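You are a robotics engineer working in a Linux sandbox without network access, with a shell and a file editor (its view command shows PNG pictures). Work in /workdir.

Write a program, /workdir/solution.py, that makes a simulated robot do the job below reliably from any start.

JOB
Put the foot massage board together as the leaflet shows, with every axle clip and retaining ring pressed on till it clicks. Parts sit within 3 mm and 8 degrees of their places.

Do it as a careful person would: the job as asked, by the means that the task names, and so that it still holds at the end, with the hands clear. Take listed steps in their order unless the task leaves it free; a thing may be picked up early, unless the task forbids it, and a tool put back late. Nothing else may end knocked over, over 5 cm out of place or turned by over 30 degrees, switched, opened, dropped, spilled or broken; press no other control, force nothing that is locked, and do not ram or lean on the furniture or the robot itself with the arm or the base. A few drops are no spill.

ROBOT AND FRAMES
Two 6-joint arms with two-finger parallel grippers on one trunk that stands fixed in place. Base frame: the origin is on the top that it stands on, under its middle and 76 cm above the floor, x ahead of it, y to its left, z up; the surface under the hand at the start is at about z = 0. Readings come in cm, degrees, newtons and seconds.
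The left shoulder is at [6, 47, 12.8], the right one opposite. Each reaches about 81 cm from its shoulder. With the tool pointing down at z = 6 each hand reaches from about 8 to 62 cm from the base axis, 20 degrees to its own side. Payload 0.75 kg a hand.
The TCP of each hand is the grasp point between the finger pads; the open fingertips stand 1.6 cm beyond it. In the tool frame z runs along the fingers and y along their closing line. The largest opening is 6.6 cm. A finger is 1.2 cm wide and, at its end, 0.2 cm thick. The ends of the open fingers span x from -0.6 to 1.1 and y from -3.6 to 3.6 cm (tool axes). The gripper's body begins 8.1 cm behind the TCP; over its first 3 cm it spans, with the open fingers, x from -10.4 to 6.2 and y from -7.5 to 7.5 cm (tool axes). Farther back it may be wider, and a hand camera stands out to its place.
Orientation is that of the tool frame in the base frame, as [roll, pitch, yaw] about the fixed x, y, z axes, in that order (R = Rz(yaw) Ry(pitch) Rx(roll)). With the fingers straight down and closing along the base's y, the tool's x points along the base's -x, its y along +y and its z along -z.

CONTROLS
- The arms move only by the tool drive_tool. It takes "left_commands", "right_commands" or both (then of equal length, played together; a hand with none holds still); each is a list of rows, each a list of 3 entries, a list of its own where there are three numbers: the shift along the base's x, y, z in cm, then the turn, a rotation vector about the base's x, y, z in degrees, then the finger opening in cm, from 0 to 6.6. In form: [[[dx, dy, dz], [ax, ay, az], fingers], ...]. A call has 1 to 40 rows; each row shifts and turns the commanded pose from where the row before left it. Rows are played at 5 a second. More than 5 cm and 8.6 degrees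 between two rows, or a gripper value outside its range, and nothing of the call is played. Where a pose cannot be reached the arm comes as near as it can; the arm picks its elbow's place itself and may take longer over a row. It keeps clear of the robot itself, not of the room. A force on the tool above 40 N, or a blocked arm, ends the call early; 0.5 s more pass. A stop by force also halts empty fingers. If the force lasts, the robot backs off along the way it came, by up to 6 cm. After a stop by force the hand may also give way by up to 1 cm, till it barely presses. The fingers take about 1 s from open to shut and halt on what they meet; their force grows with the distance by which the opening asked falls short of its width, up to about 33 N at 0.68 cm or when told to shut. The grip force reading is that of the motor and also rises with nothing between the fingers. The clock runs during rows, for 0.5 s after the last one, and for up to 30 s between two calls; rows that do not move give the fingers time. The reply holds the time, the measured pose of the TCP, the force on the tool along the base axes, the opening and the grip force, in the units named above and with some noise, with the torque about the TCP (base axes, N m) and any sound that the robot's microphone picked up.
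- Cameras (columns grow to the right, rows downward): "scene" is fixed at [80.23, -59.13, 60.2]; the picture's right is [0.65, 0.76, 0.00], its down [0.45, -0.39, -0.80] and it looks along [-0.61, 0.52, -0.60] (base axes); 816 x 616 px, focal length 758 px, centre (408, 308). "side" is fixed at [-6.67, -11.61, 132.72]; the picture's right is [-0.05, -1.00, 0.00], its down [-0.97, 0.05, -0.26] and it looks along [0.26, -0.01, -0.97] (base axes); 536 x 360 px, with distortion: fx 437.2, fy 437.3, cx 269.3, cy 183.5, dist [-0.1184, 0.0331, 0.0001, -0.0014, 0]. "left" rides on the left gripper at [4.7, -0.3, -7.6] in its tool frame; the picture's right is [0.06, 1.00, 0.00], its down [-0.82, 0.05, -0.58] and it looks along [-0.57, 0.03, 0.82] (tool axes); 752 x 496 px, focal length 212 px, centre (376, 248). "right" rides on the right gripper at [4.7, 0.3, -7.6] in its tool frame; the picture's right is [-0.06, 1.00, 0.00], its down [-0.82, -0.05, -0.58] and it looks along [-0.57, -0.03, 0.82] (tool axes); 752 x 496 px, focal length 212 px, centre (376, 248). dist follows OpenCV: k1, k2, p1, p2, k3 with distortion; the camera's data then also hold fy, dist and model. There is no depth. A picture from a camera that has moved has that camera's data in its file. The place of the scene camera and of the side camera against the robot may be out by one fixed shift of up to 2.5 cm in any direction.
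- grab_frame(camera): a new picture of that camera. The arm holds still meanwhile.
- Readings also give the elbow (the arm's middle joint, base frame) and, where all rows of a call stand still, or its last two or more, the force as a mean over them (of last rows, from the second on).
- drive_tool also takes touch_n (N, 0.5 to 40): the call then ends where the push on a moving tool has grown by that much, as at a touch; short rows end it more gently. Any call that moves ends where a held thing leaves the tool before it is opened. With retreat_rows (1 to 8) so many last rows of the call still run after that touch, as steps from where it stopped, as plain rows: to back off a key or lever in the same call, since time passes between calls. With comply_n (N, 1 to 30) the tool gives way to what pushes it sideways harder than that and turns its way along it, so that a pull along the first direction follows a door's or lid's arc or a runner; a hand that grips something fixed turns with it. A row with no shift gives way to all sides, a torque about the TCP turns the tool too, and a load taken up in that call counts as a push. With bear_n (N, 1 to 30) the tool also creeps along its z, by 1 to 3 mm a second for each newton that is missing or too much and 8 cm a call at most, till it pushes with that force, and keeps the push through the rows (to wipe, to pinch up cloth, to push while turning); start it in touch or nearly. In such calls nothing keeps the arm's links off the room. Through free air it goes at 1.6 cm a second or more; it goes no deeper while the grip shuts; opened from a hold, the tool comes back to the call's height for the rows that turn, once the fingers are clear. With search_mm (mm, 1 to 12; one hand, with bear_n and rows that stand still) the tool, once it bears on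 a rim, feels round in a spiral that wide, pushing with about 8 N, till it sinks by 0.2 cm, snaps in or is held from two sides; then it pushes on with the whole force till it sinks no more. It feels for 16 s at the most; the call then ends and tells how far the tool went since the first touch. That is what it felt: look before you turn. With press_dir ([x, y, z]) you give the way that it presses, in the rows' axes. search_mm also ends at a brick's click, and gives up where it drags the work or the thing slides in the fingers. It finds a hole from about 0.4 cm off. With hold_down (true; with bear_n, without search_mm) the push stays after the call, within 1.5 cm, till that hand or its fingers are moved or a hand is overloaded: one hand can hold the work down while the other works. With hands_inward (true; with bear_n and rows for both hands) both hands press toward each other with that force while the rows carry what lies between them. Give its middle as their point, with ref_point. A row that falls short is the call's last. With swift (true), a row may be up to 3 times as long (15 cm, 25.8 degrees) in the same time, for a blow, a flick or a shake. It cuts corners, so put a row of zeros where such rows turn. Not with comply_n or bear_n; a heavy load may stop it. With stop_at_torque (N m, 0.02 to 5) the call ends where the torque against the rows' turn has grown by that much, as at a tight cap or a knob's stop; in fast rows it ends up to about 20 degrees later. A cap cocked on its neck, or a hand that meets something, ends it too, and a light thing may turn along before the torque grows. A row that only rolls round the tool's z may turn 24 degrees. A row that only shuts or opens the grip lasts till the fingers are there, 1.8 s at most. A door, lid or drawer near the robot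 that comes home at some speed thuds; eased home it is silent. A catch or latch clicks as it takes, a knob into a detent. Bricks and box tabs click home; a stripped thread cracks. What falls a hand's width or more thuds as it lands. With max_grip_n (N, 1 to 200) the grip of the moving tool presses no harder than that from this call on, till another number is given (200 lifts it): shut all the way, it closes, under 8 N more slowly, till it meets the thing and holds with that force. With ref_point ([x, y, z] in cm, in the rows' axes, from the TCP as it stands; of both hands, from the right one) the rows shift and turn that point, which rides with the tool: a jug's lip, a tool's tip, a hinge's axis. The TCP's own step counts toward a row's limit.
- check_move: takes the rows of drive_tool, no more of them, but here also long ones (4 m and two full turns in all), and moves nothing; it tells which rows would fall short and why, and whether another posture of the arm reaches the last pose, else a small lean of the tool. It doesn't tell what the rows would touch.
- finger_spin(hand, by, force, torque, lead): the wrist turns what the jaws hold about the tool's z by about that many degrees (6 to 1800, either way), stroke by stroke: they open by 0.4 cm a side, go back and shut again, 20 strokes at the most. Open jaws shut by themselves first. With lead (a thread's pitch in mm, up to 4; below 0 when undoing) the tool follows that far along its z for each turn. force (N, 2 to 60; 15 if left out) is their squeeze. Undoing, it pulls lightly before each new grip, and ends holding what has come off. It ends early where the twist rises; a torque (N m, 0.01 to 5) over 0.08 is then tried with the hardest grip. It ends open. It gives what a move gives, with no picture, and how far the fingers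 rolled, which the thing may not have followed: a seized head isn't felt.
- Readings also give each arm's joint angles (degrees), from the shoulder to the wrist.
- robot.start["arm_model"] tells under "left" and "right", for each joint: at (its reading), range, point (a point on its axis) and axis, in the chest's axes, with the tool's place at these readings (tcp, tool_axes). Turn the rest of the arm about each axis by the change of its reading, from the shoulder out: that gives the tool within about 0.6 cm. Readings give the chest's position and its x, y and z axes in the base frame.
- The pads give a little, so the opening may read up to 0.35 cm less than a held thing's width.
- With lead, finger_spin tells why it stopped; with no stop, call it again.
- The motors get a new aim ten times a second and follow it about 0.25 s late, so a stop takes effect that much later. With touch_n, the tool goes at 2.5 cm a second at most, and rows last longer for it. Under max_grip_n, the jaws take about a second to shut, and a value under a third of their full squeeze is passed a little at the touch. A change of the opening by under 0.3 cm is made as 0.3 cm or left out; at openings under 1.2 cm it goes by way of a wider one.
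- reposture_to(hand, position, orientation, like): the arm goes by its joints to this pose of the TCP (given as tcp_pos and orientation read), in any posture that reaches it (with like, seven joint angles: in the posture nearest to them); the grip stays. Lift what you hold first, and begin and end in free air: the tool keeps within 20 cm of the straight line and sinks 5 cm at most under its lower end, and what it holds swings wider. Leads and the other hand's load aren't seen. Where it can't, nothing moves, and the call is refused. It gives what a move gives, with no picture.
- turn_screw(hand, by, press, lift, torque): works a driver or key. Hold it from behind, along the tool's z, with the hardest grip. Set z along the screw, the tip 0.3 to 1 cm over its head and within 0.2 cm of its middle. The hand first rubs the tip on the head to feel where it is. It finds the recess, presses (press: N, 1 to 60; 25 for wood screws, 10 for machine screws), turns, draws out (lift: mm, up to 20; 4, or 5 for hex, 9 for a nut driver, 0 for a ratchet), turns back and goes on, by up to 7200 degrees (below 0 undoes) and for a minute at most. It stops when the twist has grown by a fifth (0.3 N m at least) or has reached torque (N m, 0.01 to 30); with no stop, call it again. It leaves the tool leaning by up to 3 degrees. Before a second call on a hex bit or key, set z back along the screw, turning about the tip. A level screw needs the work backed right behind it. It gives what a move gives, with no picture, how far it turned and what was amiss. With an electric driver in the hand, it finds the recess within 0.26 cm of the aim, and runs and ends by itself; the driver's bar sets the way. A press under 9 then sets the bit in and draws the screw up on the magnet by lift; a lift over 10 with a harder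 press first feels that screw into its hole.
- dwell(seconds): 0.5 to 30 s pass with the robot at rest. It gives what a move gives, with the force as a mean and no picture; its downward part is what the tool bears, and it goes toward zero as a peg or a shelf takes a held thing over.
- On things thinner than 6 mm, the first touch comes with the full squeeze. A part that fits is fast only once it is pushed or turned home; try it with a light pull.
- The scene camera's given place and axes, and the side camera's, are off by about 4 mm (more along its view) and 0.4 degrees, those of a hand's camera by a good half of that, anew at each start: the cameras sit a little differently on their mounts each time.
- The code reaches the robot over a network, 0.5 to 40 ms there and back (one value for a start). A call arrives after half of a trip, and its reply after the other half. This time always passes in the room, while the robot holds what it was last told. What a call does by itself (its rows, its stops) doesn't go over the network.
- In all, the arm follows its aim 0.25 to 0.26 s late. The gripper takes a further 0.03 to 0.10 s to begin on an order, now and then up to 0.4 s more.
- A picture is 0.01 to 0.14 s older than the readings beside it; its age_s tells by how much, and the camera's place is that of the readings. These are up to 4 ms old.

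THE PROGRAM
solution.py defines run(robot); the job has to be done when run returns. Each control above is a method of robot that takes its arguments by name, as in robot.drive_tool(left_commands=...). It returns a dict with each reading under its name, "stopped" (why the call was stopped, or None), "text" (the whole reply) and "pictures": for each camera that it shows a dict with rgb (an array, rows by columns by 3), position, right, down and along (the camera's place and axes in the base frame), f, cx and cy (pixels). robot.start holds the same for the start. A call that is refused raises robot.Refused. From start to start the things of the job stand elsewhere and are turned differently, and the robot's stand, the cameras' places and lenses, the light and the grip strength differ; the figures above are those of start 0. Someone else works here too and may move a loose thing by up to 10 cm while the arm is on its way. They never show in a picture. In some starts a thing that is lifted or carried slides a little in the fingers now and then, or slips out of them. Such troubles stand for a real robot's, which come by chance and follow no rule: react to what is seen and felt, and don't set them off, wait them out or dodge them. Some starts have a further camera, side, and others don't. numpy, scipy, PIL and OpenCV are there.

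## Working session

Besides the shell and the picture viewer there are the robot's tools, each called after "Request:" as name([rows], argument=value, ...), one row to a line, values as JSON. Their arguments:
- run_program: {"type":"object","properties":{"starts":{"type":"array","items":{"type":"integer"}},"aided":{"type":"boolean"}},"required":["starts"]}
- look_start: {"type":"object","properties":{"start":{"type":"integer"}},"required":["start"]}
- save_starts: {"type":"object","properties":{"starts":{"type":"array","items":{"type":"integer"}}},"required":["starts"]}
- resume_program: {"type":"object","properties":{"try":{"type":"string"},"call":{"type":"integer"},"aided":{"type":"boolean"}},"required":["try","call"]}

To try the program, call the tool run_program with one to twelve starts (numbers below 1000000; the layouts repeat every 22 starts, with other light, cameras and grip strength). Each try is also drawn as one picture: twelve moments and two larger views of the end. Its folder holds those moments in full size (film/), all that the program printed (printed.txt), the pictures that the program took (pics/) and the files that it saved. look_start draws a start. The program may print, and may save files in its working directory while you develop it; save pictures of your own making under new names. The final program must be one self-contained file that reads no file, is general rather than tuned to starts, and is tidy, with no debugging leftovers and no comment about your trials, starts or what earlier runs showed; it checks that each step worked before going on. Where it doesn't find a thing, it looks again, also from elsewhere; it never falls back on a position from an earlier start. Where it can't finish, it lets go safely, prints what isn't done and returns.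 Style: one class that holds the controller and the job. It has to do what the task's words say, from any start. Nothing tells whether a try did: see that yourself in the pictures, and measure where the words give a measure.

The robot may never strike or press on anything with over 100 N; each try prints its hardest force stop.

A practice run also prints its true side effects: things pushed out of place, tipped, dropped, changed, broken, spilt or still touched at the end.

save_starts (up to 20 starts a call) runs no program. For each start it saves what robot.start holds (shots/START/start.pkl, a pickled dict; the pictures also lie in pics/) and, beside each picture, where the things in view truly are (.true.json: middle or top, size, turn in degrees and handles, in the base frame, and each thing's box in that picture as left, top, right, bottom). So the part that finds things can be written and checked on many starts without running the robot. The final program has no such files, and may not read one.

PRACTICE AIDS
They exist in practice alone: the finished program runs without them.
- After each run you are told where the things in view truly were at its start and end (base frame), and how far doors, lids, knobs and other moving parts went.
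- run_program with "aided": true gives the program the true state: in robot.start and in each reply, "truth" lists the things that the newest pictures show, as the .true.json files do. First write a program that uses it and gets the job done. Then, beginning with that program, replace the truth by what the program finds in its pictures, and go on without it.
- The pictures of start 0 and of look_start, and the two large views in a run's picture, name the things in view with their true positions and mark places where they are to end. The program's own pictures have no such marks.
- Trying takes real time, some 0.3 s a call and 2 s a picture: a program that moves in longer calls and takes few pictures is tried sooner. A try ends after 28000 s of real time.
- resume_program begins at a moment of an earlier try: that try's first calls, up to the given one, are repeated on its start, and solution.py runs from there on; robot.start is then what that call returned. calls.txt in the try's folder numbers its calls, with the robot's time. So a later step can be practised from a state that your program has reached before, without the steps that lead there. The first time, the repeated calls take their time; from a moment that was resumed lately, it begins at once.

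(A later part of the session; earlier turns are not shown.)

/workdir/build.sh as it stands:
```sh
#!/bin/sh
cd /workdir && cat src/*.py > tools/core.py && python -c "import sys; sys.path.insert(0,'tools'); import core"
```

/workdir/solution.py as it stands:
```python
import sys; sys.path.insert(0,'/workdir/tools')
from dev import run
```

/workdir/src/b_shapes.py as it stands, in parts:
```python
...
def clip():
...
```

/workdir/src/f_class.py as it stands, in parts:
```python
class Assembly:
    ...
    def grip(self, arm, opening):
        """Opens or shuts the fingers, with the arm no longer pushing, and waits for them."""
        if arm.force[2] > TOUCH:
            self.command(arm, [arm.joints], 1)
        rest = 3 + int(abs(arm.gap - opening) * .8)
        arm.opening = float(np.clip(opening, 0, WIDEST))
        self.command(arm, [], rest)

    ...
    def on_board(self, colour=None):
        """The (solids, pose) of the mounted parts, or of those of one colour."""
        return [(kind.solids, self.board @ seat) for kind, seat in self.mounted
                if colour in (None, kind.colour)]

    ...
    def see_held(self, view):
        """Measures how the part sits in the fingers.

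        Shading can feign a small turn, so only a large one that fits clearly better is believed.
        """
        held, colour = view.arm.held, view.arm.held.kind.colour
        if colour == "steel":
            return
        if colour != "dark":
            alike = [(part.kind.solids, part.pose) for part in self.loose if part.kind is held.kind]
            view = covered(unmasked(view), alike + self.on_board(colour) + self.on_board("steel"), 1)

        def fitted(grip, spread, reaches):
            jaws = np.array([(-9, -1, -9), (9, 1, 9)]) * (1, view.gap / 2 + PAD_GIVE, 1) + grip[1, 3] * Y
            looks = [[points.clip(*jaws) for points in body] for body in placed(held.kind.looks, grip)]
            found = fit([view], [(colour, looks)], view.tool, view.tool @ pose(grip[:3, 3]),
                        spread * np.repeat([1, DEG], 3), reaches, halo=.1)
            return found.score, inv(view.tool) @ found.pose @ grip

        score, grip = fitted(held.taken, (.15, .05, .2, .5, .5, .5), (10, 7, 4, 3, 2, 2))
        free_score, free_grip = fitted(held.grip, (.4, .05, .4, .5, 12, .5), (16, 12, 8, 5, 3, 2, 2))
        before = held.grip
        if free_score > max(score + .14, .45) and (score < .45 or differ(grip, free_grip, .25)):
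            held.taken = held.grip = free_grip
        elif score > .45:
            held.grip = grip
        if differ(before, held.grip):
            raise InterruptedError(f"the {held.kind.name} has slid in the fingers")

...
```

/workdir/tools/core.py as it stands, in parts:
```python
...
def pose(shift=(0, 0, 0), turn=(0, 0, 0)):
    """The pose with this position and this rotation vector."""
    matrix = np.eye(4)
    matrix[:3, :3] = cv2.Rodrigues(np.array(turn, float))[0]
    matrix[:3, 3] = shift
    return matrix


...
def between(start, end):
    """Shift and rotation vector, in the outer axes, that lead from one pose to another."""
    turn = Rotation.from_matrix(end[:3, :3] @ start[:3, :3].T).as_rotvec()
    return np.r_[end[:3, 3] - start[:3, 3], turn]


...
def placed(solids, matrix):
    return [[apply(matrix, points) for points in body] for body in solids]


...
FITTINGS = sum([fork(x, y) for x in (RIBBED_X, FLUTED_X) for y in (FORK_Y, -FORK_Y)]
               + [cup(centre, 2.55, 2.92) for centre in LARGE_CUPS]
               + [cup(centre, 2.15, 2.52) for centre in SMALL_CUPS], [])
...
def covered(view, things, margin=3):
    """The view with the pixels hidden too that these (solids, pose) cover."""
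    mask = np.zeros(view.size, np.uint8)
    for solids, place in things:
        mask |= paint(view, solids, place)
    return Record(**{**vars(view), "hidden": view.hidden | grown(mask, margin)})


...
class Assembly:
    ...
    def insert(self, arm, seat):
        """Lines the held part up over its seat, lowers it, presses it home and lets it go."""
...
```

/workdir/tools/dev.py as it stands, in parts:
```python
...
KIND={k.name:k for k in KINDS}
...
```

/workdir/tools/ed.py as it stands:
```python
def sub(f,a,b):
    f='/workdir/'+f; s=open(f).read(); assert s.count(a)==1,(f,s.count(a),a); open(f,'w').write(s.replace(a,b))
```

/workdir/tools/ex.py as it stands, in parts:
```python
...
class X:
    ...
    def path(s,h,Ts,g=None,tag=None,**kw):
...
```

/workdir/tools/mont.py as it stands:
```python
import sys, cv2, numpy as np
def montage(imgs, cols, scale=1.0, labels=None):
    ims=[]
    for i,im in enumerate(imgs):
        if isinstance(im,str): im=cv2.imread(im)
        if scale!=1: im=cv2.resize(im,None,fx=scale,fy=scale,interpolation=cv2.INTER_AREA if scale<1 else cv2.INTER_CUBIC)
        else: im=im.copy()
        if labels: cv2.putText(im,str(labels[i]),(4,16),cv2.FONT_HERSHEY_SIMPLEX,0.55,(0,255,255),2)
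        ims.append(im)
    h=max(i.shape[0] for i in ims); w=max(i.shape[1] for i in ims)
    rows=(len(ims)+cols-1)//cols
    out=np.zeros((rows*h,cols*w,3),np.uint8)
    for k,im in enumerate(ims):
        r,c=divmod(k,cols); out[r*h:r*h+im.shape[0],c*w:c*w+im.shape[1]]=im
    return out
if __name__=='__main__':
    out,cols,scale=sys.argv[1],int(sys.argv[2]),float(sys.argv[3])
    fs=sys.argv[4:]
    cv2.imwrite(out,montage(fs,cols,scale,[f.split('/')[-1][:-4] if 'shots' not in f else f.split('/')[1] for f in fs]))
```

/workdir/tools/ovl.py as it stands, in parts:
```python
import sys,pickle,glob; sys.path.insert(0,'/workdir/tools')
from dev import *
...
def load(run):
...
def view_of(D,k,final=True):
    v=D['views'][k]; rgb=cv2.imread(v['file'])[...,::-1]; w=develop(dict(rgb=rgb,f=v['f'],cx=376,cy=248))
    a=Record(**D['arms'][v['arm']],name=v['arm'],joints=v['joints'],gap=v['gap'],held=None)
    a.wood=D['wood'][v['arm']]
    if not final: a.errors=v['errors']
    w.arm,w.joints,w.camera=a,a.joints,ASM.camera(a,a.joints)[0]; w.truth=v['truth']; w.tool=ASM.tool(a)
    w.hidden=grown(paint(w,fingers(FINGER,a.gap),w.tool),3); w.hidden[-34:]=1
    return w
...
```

```bash
cd /workdir && grep -B9 -A7 "call 169\]" runs/033_start1015/log.txt | cut -c1-200; grep "^16[3-9] " runs/033_start1015/trace.txt | cut -c1-220; echo; grep -B7 -A7 "SETBACK" runs/033_start1029/log.txt | cut -c1-200; echo; grep -B7 -A7 "call 192" runs/033_start1021/log.txt | cut -c1-200; for r in 1012 1019 1020; do echo == $r; grep -B7 -A3 "press_home" runs/033_start$r/log.txt | cut -c1-200; done
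```

```text
   ck 2_0 call 128
 pick left [26.84 25.04  1.83] cost 3.23 lean 10 w3.1 call 128
  lower left 0.06 side [0.3 0.7 0.1 0.1 0.4 0.2] push [5 5 6 5 5 5]
  v41 held 0.95 n142 [-0.04  0.02  0.15] [-0.13  0.05  0.39] far 0.95 gap 3.0 
 insert left lean 10 call 141
  v42 held 0.95 n139 [-0.01  0.02  0.09] [-0.21 -0.22  0.46] far 0.93 gap 3.0 TRUE [0.02 1.08 3.43] yaw 0 tilt 2 ERR red [ 0.06 -0.02 -0.18]
  v43 held 0.93 n137 [-0.01  0.02  0.1 ] [-0.11 -0.15  0.57] far 0.95 gap 3.0 TRUE [-0.03  0.58  2.33] yaw 0 tilt 0 ERR red [ 0.02  0.02 -0.18]
  lower left 0.06 side [1.3 0.5 0.3] push [2 0 1]
  bottom TRUE [ 0.01 -0.03  0.23] yaw 0 tilt 0  ERR red [ 0.03  0.   -0.15]
   [call 169] stopped in row 2 (left hand): the force on the tool passed its limit at 40 N (the readings are from after the stop); the commanded pose is now the measured one
  press [-4 -5 -1  6  9 11 11 14 17 15 15 19 24] moved [-0.08  0.1  -0.1 ] F [  8.6 -15.4  19.1]
 !! SETBACK stopped in row 2 (left hand): the force on the tool passed its limit at 40 N (the readings call 169
 insert left lean 11 call 171
  v45 held 0.91 n136 [0.   0.02 0.09] [-0.03 -0.29  0.45] far 0.93 gap 3.0 TRUE [0.02 1.08 4.33] yaw 0 tilt 1 ERR red [ 0.14  0.   -0.08]
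  v46 held 0.94 n139 [0.01 0.03 0.08] [-0.14 -0.14  0.45] far 0.94 gap 3.0 TRUE [-0.03  0.58  2.13] yaw 0 tilt 1 ERR red [ 0.11 -0.03 -0.15]
  lower left 0.01 side [2.7 0.4 0.7 0.3] push [1 1 1 7]
  bottom TRUE [0.03 0.17 0.13] yaw 0 tilt 1  ERR red [ 0.16  0.01 -0.1 ]
163 l rows 2 sum [-0.09  0.14 -0.47] [ 0.52  0.33 -0.02] 0.0 pos [39.68, -0.65, 5.95] F [12.3, -16.8, 13.6] q [52.0, 46.0, 0.0, 51.4, 8.3, 74.6, 148.9] gap 3.0
164 l rows 2 sum [-0.09  0.14 -0.47] [ 0.52  0.33 -0.02] 0.0 pos [39.68, -0.64, 5.94] F [16.3, -22.2, 17.0] q [52.0, 45.9, 0.0, 51.6, 8.2, 74.4, 148.9] gap 3.0
165 l rows 2 sum [-0.09  0.14 -0.47] [ 0.52  0.33 -0.02] 0.0 pos [39.67, -0.63, 5.93] F [9.6, -15.4, 15.2] q [52.0, 45.7, 0.0, 51.9, 8.2, 74.1, 148.9] gap 3.0
166 l rows 2 sum [-0.09  0.15 -0.47] [ 0.52  0.34 -0.02] 0.0 pos [39.67, -0.63, 5.93] F [4.3, -8.7, 14.8] q [52.0, 45.7, 0.0, 51.9, 8.2, 74.1, 148.9] gap 3.0
167 l rows 2 sum [-0.1   0.15 -0.46] [ 0.52  0.34 -0.02] 0.0 pos [39.67, -0.62, 5.93] F [8.6, -15.4, 19.1] q [52.0, 45.7, 0.0, 52.0, 8.2, 74.1, 148.9] gap 3.0
168 l rows 2 sum [-0.1   0.15 -0.46] [ 0.52  0.34 -0.02] 0.0 pos [39.67, -0.61, 5.91] F [16.1, -23.1, 24.0] q [52.0, 45.7, 0.0, 52.0, 8.2, 74.1, 148.9] gap 3.0
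169 l rows 2 sum [-0.1   0.16 -0.46] [ 0.52  0.34 -0.02] 0.0 pos [39.7, -0.66, 5.92] F [0.1, -1.4, 0.5] q [52.0, 45.7, 0.0, 52.0, 8.3, 73.9, 148.9] gap 3.0

 pick left [36.02 20.79  2.72] cost 1.39 lean 16 w3.7 call 122
  lower left -0.02 side [0.2 0.6 0.4 0.3 0.6 0.7] push [6 5 5 4 5 4]
  v39 held 0.73 n171 [-0.01  0.02 -0.11] [-0.03 -0.24 -0.22] far 0.71 gap 3.63 
 insert left lean 18 call 136
  v40 held 0.55 n129 [-0.02  0.03 -0.19] [0.02 0.71 0.08] far 0.56 gap 3.63 TRUE [ 0.1  -0.34  4.5 ] yaw 0 tilt 90 ERR dark [ 0.05 -0.06  0.09]
  v41 held 0.49 n115 [-0.03  0.06 -0.39] [0.07 2.93 0.74] far 0.50 gap 3.63 TRUE [0.05 0.07 3.  ] yaw 0 tilt 91 ERR dark [ 0.02 -0.1   0.25]
  lower left 1.12 side [0.1 0.9 0.4 0.6 0.8 1.2] push [ 4  3  4  4  7 14]
 !! SETBACK the fluted roller did not go down into its seat call 148
 insert left lean 21 call 151
  v42 held 0.50 n117 [-0.02  0.04 -0.3 ] [ 0.12 -1.32  0.54] far 0.60 gap 3.63 TRUE [-0.01 -0.06  5.5 ] yaw 0 tilt 98 ERR dark [ 0.08 -0.04  0.13]
  v43 held 0.50 n118 [-0.04  0.06 -0.44] [0.17 0.36 0.98] far 0.52 gap 3.63 TRUE [ 0.02 -0.16  3.1 ] yaw 1 tilt 93 ERR dark [ 0.09 -0.12  0.32]
  lower left 0.32 side [0.3 1.2 0.4 0.1 0.4 0.3 0.2 0.6 0.6 0.6] push [-1  3  3  4  6  6 10 14  9 16]
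  v44 seated True 0.79 n186 [ 0.03  0.18 -0.04] [-1.46 -0.01  0.34] TRUE [0.05 0.07 0.1 ] yaw 0 tilt 90
## axle clip 0 t=286
   ck 2_0 call 172

 pick right [25.38  6.09  1.75] cost 1.95 lean 2 w3.1 call 168
  lower left -0.09 side [0.1 0.6 0.5 0.5 0.6 0.8] push [4 4 5 4 4 4]
  v44 held 0.91 n135 [-0.02 -0.01 -0.1 ] [-0.15  0.31 -0.02] far 0.83 gap 2.93 
 insert right lean 0 call 181
  v45 held 0.93 n162 [ 0.   -0.02 -0.11] [ 0.07 -0.24 -0.15] far 0.94 gap 2.93 TRUE [-0.1   0.72  4.63] yaw 0 tilt 1 ERR red [-0.13 -0.05  0.04]
  v46 held 0.94 n164 [ 0.   -0.01 -0.13] [ 0.14 -0.15 -0.33] far 0.93 gap 2.93 TRUE [-0.15  0.21  2.13] yaw 1 tilt 1 ERR red [-0.14 -0.11 -0.02]
  lower left 1.08 side [1.1 1.2] push [11 19]
 !! SETBACK the axle clip did not go down into its seat call 192
 insert right lean 0 call 195
  v47 held 0.91 n160 [ 0.01 -0.02 -0.12] [ 0.1  -0.27  0.1 ] far 0.91 gap 2.93 TRUE [-0.08  0.82  4.13] yaw 0 tilt 1 ERR red [-0.17 -0.06  0.02]
  v48 held 0.91 n161 [ 0.01 -0.02 -0.15] [ 0.07 -0.4  -0.27] far 0.90 gap 2.93 TRUE [-0.12  0.31  2.13] yaw 1 tilt 1 ERR red [-0.12 -0.06  0.03]
  lower left 0.09 side [0.9 0.4 0.6 0.2 0.2 0.3 0.3] push [ 4  5  4  7 11 13 16]
  bottom TRUE [-0.04 -0.13  0.13] yaw 0 tilt 1  ERR red [-0.1  -0.04 -0.03]
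   [call 212] heard: snap
  press [19 18 23 -1] moved [ 0.   -0.03 -0.12] F [ 3.4  2.1 23.3]
== 1012
  v93 held 0.92 n225 [ 0.07  0.   -0.12] [0.09 0.61 0.06] far 0.91 gap 4.15 
 insert right lean 9 call 502
  v94 held 0.76 n165 [ 0.05  0.   -0.09] [0.14 0.71 0.08] far 0.74 gap 4.15 TRUE [-0.06  0.25  3.43] yaw 1 tilt 1 ERR green [-0.03 -0.16 -0.12]
  v95 held 0.66 n131 [ 0.05 -0.   -0.07] [0.2  0.24 0.01] far 0.70 gap 4.15 TRUE [ 0.03 -0.05  1.73] yaw 1 tilt 1 ERR green [ 0.01 -0.02 -0.16]
  lower left 0.07 side [0.6 0.4 0.3] push [ 5  6 10]
  press [11 11 15 17 19 23 23 22 28 34 -3] moved [-0.03 -0.05 -0.31] F [ 7.6  8.7 33.5]
  v96 seated True 0.65 n108 [-0.15  0.06 -0.  ] [-1.63 -3.54  0.3 ] TRUE [-0.06  0.15  0.23] yaw 5 tilt 0
 press_home call 526
  lower left 0.13 side [0.4 0.2 0.1 0.2 0.2] push [ 6  9 13 14 19]
   [call 545] heard: snap
  press [19 21 21 27  9] moved [-0.06 -0.06 -0.12] F [ 1.   1.7 27.4]
== 1019
  v63 held 0.88 n144 [ 0.09 -0.04 -0.13] [ 0.13 -0.05  0.47] far 0.90 gap 2.94 TRUE [ 0.21 -0.72  4.93] yaw 0 tilt 1 ERR red [-0.14 -0.03  0.07]
  v64 board True 0.87 n386  epochs 2 dmisfit 12.6 [ 21.91 -17.27  -2.06]
  v64 held 0.92 n151 [ 0.06 -0.04 -0.11] [ 0.06 -0.53  0.46] far 0.89 gap 2.94 TRUE [-0.   -0.33  1.83] yaw 0 tilt 1 ERR red [-0.15 -0.01  0.01]
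  lower left 0.46 side [0.5 0.1 0.3] push [ 6  6 15]
  bottom TRUE [-0.02  0.17  0.43] yaw 1 tilt 1  ERR red [-0.17  0.02  0.04]
  press [15 19 25 24 27 29  1] moved [ 0.01  0.01 -0.06] F [ 0.8 -0.7 29.2]
  v66 seated True 0.88 n98 [-0.01  0.12 -0.  ] [-0.49 -0.18  0.85] TRUE [-0.02  0.07  0.13] yaw 1 tilt 0
 press_home call 323
  v67 board True 0.81 n379  epochs 2 dmisfit 12.4 
  lower left 0.04 side [0.1 0.7 0.2] push [6 7 8]
   [call 338] heard: snap
--
  v97 held 0.88 n217 [ 0.08 -0.01 -0.32] [-0.11  0.74  0.07] far 0.87 gap 4.18 
 insert right lean 1 call 521
  v98 held 0.81 n163 [ 0.12 -0.02 -0.37] [-0.13  0.54 -0.01] far 0.81 gap 4.18 TRUE [0.13 0.03 3.83] yaw 13 tilt 1 ERR green [-0.03  0.08 -0.13]
  v99 held 0.73 n158 [ 0.15 -0.03 -0.4 ] [ 0.11 -0.07 -0.04] far 0.73 gap 4.18 TRUE [ 0.03 -0.08  1.63] yaw 12 tilt 2 ERR green [ 0.07  0.01 -0.08]
  lower left 0.09 side [0.6 0.2 0.6 0.6 0.7] push [13  6 11 12 16]
  press [18 20 23 21 24 24 24 32  9] moved [-0.05 -0.07 -0.22] F [ 4.7  4.6 32.3]
  v100 seated True 0.64 n115 [-0.01  0.14 -0.  ] [-4.52 -2.14  0.69] TRUE [-0.07  0.02  0.23] yaw 11 tilt 0
 press_home call 544
   [call 552] heard: snap
  lower left 0.15 side [0.7 0.3 0.7 0.3] push [ 5  6 14 21]
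  press [11] moved [-0.01  0.    0.  ] F [ 2.2  2.6 11.3]
== 1020
 insert left lean 0 call 178
  v47 held 0.90 n154 [ 0.06  0.02 -0.14] [-0.1  -0.31  0.05] far 0.94 gap 2.93 TRUE [ 0.12 -1.05  3.53] yaw 0 tilt 2 ERR red [ 0.04  0.05 -0.  ]
  v48 held 0.92 n158 [ 0.06  0.01 -0.15] [-0.21 -0.41  0.18] far 0.92 gap 2.93 TRUE [-0.1  -0.46  1.73] yaw -1 tilt 1 ERR red [ 0.04  0.04 -0.05]
  lower left 0.39 side [1.2 0.2 1.4 0.5] push [ 5  0  3 15]
  bottom TRUE [-0.02  0.05  0.43] yaw 0 tilt 1  ERR red [-0.03  0.05 -0.03]
  press [14 19 20 21 22 25 26 29  2] moved [-0.01  0.   -0.07] F [ 1.7 -6.2 29.2]
  v50 seated True 0.86 n100 [ 0.04  0.07 -0.  ] [-0.11 -0.03  1.1 ] TRUE [-0.02 -0.05  0.13] yaw 1 tilt 0
 press_home call 202
  lower left 0.05 side [1.7 0.7 1.  0.7] push [4 4 0 8]
   [call 225] heard: snap
  press [ 8 13 11 12 15 18 20 22 -4] moved [-0.04  0.01 -0.14] F [ 1.6  4.9 22.2]
```

```bash
cd /workdir && cat > /tmp/h3.py <<'E'
import sys; sys.path.insert(0,'/workdir/tools')
from ovl import *
import os
rows=[]
for run in sorted(os.path.basename(os.path.dirname(f)) for p in sys.argv[1:] for f in glob.glob('/workdir/runs/%s*/dev.pkl'%p)):
    D=load(run); first=None
    for k,v in enumerate(D['views']):
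        if not v['held'] or 'file' not in v or v['held'][0]!='fluted roller': continue
        if v['tag']=='pick': first=v['held'][1]; n=0; ref={}
        kind=KIND[v['held'][0]]; w=view_of(D,k,False); B=v['board']; n+=1
        if n>3: continue
        def fitted(view,grip, spread, reaches):
            jaws = np.array([(-9, -1, -9), (9, 1, 9)]) * (1, v['gap'] / 2 + PAD_GIVE, 1) + grip[1, 3] * Y
            looks = [[points.clip(*jaws) for points in body] for body in placed(kind.looks, grip)]
            found = fit([view], [(kind.colour, looks)], view.tool, view.tool @ pose(grip[:3, 3]), spread * np.repeat([1, DEG], 3), reaches, halo=.1)
            return found, inv(view.tool) @ found.pose @ grip
        out=[]
        for i,view in enumerate((w,covered(w,[(FITTINGS,B)],1),covered(w,[(FITTINGS,B)]+[(KIND[n].solids,B@KIND[n].seats[i]) for n,i in v['mounted']],1))):
            f,g=fitted(view,first,(.15, .05, .2, .5, .5, .5), (10, 7, 4, 3, 2, 2))
            ref.setdefault(i,g); b=between(ref[i],g); out.append(np.r_[f.score,f.edges,b[:3],b[3:]/DEG])
        if v['tag']=='insert': rows.append((run,k,np.array(out)))
A=np.array([r[2] for r in rows]); print(len(A))
for i in range(3): print(i,'score',np.percentile(A[:,i,0],[0,10,50]),'edges',np.percentile(A[:,i,1],[0,10,50]),'rms',np.sqrt((A[:,i,2:]**2).mean(0)),'max',abs(A[:,i,2:]).max(0))
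for r in rows:
    if abs(r[2][:,6]).max()>1.8: print(r[0],r[1]); print(r[2])
E
python3 /tmp/h3.py 026 028 033
```

```text
54
0 score [0.47 0.53 0.74] edges [109.  130.2 182. ] rms [0.01 0.01 0.11 0.06 0.74 0.23] max [0.04 0.05 0.49 0.25 3.18 1.  ]
1 score [0.47 0.53 0.82] edges [109.  129.9 168. ] rms [0.01 0.01 0.11 0.06 0.74 0.23] max [0.04 0.05 0.49 0.25 3.18 1.  ]
2 score [0.47 0.62 0.82] edges [109.  125.  167.5] rms [0.   0.   0.09 0.04 0.19 0.06] max [0.01 0.01 0.49 0.13 0.51 0.18]
026_start241 38
[[  0.5  122.    -0.04   0.05  -0.28   0.25   3.08   1.  ]
 [  0.5  122.    -0.04   0.05  -0.28   0.25   3.08   1.  ]
 [  0.49 119.    -0.    -0.    -0.04   0.04   0.31   0.18]]
028_start1007 41
[[  0.6  158.    -0.03   0.04  -0.21   0.18   2.52   0.82]
 [  0.6  158.    -0.03   0.04  -0.21   0.18   2.52   0.82]
 [  0.52 136.     0.     0.    -0.04   0.06   0.26   0.11]]
033_start1029 41
[[  0.49 114.    -0.02   0.04  -0.27   0.11   3.18   0.94]
 [  0.49 114.    -0.02   0.04  -0.27   0.11   3.18   0.94]
 [  0.5  118.     0.     0.    -0.03   0.07   0.47   0.14]]
```

```bash
cd /workdir && python3 - <<'E'
import sys; sys.path.insert(0,'tools')
from ed import sub
sub('src/f_class.py','''        if colour != "dark":
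            alike =''','''        if colour == "dark":
            view = covered(view, self.on_board() + [(FITTINGS, self.board)], 1)
        else:
            alike =''')
E
./build.sh; cp tools/core.py solution.py; cp solution.py versions/v7.py; sed -n 1,135p solution.py; cat src/e_terrain.py; awk 'length>110' solution.py | wc -l; python3 -m pyflakes solution.py 2>&1 | head; grep -n "open(\|pickle\|truth\|import " solution.py
```

```text
"""Puts the foot massage board together: rollers, axle clips, balls, retaining rings.

Lengths are in cm, angles in radians, poses are 4 x 4 matrices. The hand cameras find
everything by fitting known outlines to picture edges. Views of the board also calibrate
each arm's joint offsets, so that what is seen and what is commanded agree.
"""
import re
from contextlib import suppress
from types import SimpleNamespace as Record

import cv2
import numpy as np
from scipy.spatial import ConvexHull
from scipy.spatial.transform import Rotation

DEG = np.pi / 180
X, Y, Z = np.eye(3)
inv = np.linalg.inv
norm = np.linalg.norm


# ---------------------------------------------------------------- poses and solids

def pose(shift=(0, 0, 0), turn=(0, 0, 0)):
    """The pose with this position and this rotation vector."""
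    matrix = np.eye(4)
    matrix[:3, :3] = cv2.Rodrigues(np.array(turn, float))[0]
    matrix[:3, 3] = shift
    return matrix


def apply(matrix, points):
    return points @ np.swapaxes(matrix[..., :3, :3], -1, -2) + matrix[..., None, :3, 3]


def between(start, end):
    """Shift and rotation vector, in the outer axes, that lead from one pose to another."""
    turn = Rotation.from_matrix(end[:3, :3] @ start[:3, :3].T).as_rotvec()
    return np.r_[end[:3, 3] - start[:3, 3], turn]


def differ(first, second, shift=.6):
    """Whether two poses are clearly not the same."""
    step = between(first, second)
    return norm(step[:3]) > shift or norm(step[3:]) > 9 * DEG


def moved(start, step):
    """A pose shifted, and turned about its own origin, in the outer axes."""
    end = pose(turn=step[3:] if len(step) > 3 else (0, 0, 0)) @ start
    end[:3, 3] = start[:3, 3] + step[:3]
    return end


def box(centre, size):
    return (np.array(list(np.ndindex(2, 2, 2))) - .5) * size + centre


def lathe(profile, centre=(0, 0), sides=40):
    """Corners of a body turned about z; the profile lists (radius, height)."""
    angle = np.arange(sides) * 2 * np.pi / sides
    return np.vstack([np.c_[centre[0] + r * np.cos(angle), centre[1] + r * np.sin(angle),
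                            np.full(sides, z)] for r, z in profile])


def taper(*levels):
    """Corners of a finger section; a level is (z, least x, most x, least y, most y)."""
    return np.array([(x, y, z) for z, x0, x1, y0, y1 in levels
                     for x in (x0, x1) for y in (y0, y1)], float)


def solid(corners, *rims):
    """A convex body; one can look through it where all its rims overlap."""
    return [corners, *rims]


def placed(solids, matrix):
    return [[apply(matrix, points) for points in body] for body in solids]


# ---------------------------------------------------------------- the arm

UPPER_ARM, FOREARM, HAND = np.array([5.955, 0, 30.]), 30., 19.98
JOINT_AXES = (Z, Y, Y, Z, Y, Z)
LINKS = (0 * Z, UPPER_ARM, FOREARM * Z, 0 * Z, 0 * Z, HAND * Z)
LOWEST = np.array([-170, -95, 33, -150, 12, -168]) * DEG
HIGHEST = np.array([170, 65, 168, 150, 121, 168]) * DEG
SAG = np.array([0, .6, .3, 0, 0, 0]) * DEG
STIFFNESS = np.array([200, 330, 330, 60, 105, 30]) * 100
STRETCH = 59.8
DOWN = pose(turn=np.pi * Y)


def forward(shoulder, joints):
    """The tool's pose at these joint angles, and each joint's (point, axis)."""
    tool, hinges = shoulder, []
    for axis, link, angle in zip(JOINT_AXES, LINKS, joints):
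        hinges.append((tool[:3, 3], tool[:3, :3] @ axis))
        tool = tool @ pose(turn=axis * angle) @ pose(link)
    return tool, np.array(hinges)


def inverse(shoulder, tools, stretch=60.58):
    """Elbow-up joint angles for a stack of tool poses; too far ones are drawn in."""
    tools = inv(shoulder) @ tools
    x, y, z = np.moveaxis(tools[..., :3, 3] - HAND * tools[..., :3, 2], -1, 0)
    waist, rise = np.arctan2(y, x), np.arctan2(np.hypot(x, y), z)
    upper = norm(UPPER_ARM)
    reach = np.clip(np.sqrt(x * x + y * y + z * z), 2, stretch)
    lift = rise - np.arccos((upper ** 2 + reach ** 2 - FOREARM ** 2) / (2 * upper * reach))
    lift -= np.arctan2(UPPER_ARM[0], UPPER_ARM[2])
    fore = rise + np.arccos((FOREARM ** 2 + reach ** 2 - upper ** 2) / (2 * FOREARM * reach))
    cw, sw, cf, sf = np.cos(waist), np.sin(waist), np.cos(fore), np.sin(fore)
    axes = np.array([[cw * cf, sw * cf, -sf], [-sw, cw, 0 * cw], [cw * sf, sw * sf, cf]])
    wrist = np.moveaxis(axes, (0, 1), (-2, -1)) @ tools[..., :3, :3]
    return np.stack([waist, lift, fore - lift,
                     np.arctan2(wrist[..., 1, 2], wrist[..., 0, 2]),
                     np.arccos(np.clip(wrist[..., 2, 2], -1, 1)),
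                     np.arctan2(wrist[..., 2, 1], -wrist[..., 2, 0])], -1)


def play(joints):
    """How far each joint trails its command; the shoulder's friction grows with its load."""
    out = UPPER_ARM[2] * np.sin(joints[1] + .2) + FOREARM * np.sin(joints[1] + joints[2])
    return np.array([.14, .38 + .015 * out, .42, .16, .3, .17]) * DEG


# ---------------------------------------------------------------- the hand

WIDEST = 6.6
FINGERTIP = taper((1.55, -.21, .775, 0, .17), (-2, -.81, 1.5, 0, 1.675))
FINGER = [taper((1.6, -.25, .8, 0, .25), (-4.5, -1.5, 2., 0, 2.7)),
          taper((-4.3, -1.5, 2., 0, 2.7), (-5.1, -2.5, 2.9, 0, 2.7), (-8, -2.5, 2.9, 0, 2.7))]
BODY = [box((0, 0, -9.6), (6, 15.8, 3.8)), box((-6.7, 0, -11.5), (8.4, 6, 3.6)),
        box((4.6, 0, -8.6), (4.2, 2.2, 3.2)), box((0, 0, -16), (7, 8, 10))]
# ---------------------------------------------------------------- the table as a height map

CELL = .2
MAP_POINTS = grid(CELL)
MAP_SIZE = MAP_POINTS.shape[:2]


def cells(points):
    """Row and column of the map for points in the base frame."""
    index = ((points[..., :2] - MAP_CORNER) / CELL).astype(int)
    return np.clip(index[..., 0], 0, MAP_SIZE[0] - 1), np.clip(index[..., 1], 0, MAP_SIZE[1] - 1)


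def raise_map(heights, solids, place):
    """Raises the map to the upper surface of these solids."""
    for corners, *_ in placed(solids, place):
        (top, left), (bottom, right) = cells(corners.min(0)), cells(corners.max(0))
        window = np.s_[top:bottom + 1, left:right + 1]
        faces = np.unique(ConvexHull(corners).equations.round(5) + 1e-6 * np.r_[Z, 0], axis=0)
        levels = -(MAP_POINTS[window] @ faces[:, :3].T + faces[:, 3]) / faces[:, 2]
        upper, lower = levels[..., faces[:, 2] > 0].min(-1), levels[..., faces[:, 2] < 0].max(-1)
        heights[window] = np.maximum(heights[window], np.where(upper > lower, upper, 0))


def map_ground(views, known):
    """The heights of trays and clutter; known lists the (solids, pose) that are neither."""
    clear, trays = [], []
    for view in views:
        masked, wood = covered(view, known, 4).hidden, signs(view, "wood") > 0
        free = np.uint8((cv2.blur(np.float32(wood), (3, 3)) > .5) | (masked > view.hidden))
        clear.append(np.float32(cv2.erode(free, np.ones((3, 3)))))
        trays.append(signs(view, "tray") * (wood & (masked == 0)))

    def filled(height):
        points = grid(.8, height)
        return sum(look_up(view, image, points) * (nearness(view, points) > .004)
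                   for view, image in zip(views, clear)) < .9

    # At the sides, all that no view sees through and that has support counts as solid. Clutter
    # ahead of the work cannot be seen from behind; it is taken to lean back as the leaflet does.
    foot, x = filled(.5), grid(.8)[..., 0]
    layer, hull = foot & (x > ROBOT_FRONT) & (x < WORK_FRONT), 0.
    for height in np.arange(1, CLUTTER_TOP + 1):
        layer = filled(height) & (cv2.dilate(np.uint8(layer), None, iterations=2) > 0)
        hull = np.where(layer, height + .5, hull)
    ahead = cv2.morphologyEx(np.uint8(foot & (x > WORK_FRONT)), cv2.MORPH_OPEN, np.ones((7, 7)))
    slope = np.cumsum(np.maximum.accumulate(ahead), 0) * .8 * np.tan(LEAFLET_SLOPE)
    tray = (TRAY_TOP - .1) * (mosaic(views, trays, grid(.4, TRAY_TOP), 2) > 0)
    return np.max([cv2.resize(np.float32(part), MAP_SIZE[::-1], interpolation=cv2.INTER_NEAREST)
                   for part in (hull, np.minimum(slope, 30), tray)], 0)


def headroom(points, heights):
    """How far the lowest of each set of points is above the map."""
    return (points[..., 2] - heights[cells(points)]).min(-1)


def way_out(tool):
    """The direction, as near to straight up as can be, in which open jaws leave a part."""
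    way = Z - tool[2, 1] * tool[:3, 1]
    return way / norm(way)


def corners_of(kind):
    return np.vstack([body[0] for body in kind.solids])


0
python3.13: No module named pyflakes
7:import re
8:from contextlib import suppress
9:from types import SimpleNamespace as Record
11:import cv2
12:import numpy as np
13:from scipy.spatial import ConvexHull
14:from scipy.spatial.transform import Rotation
```

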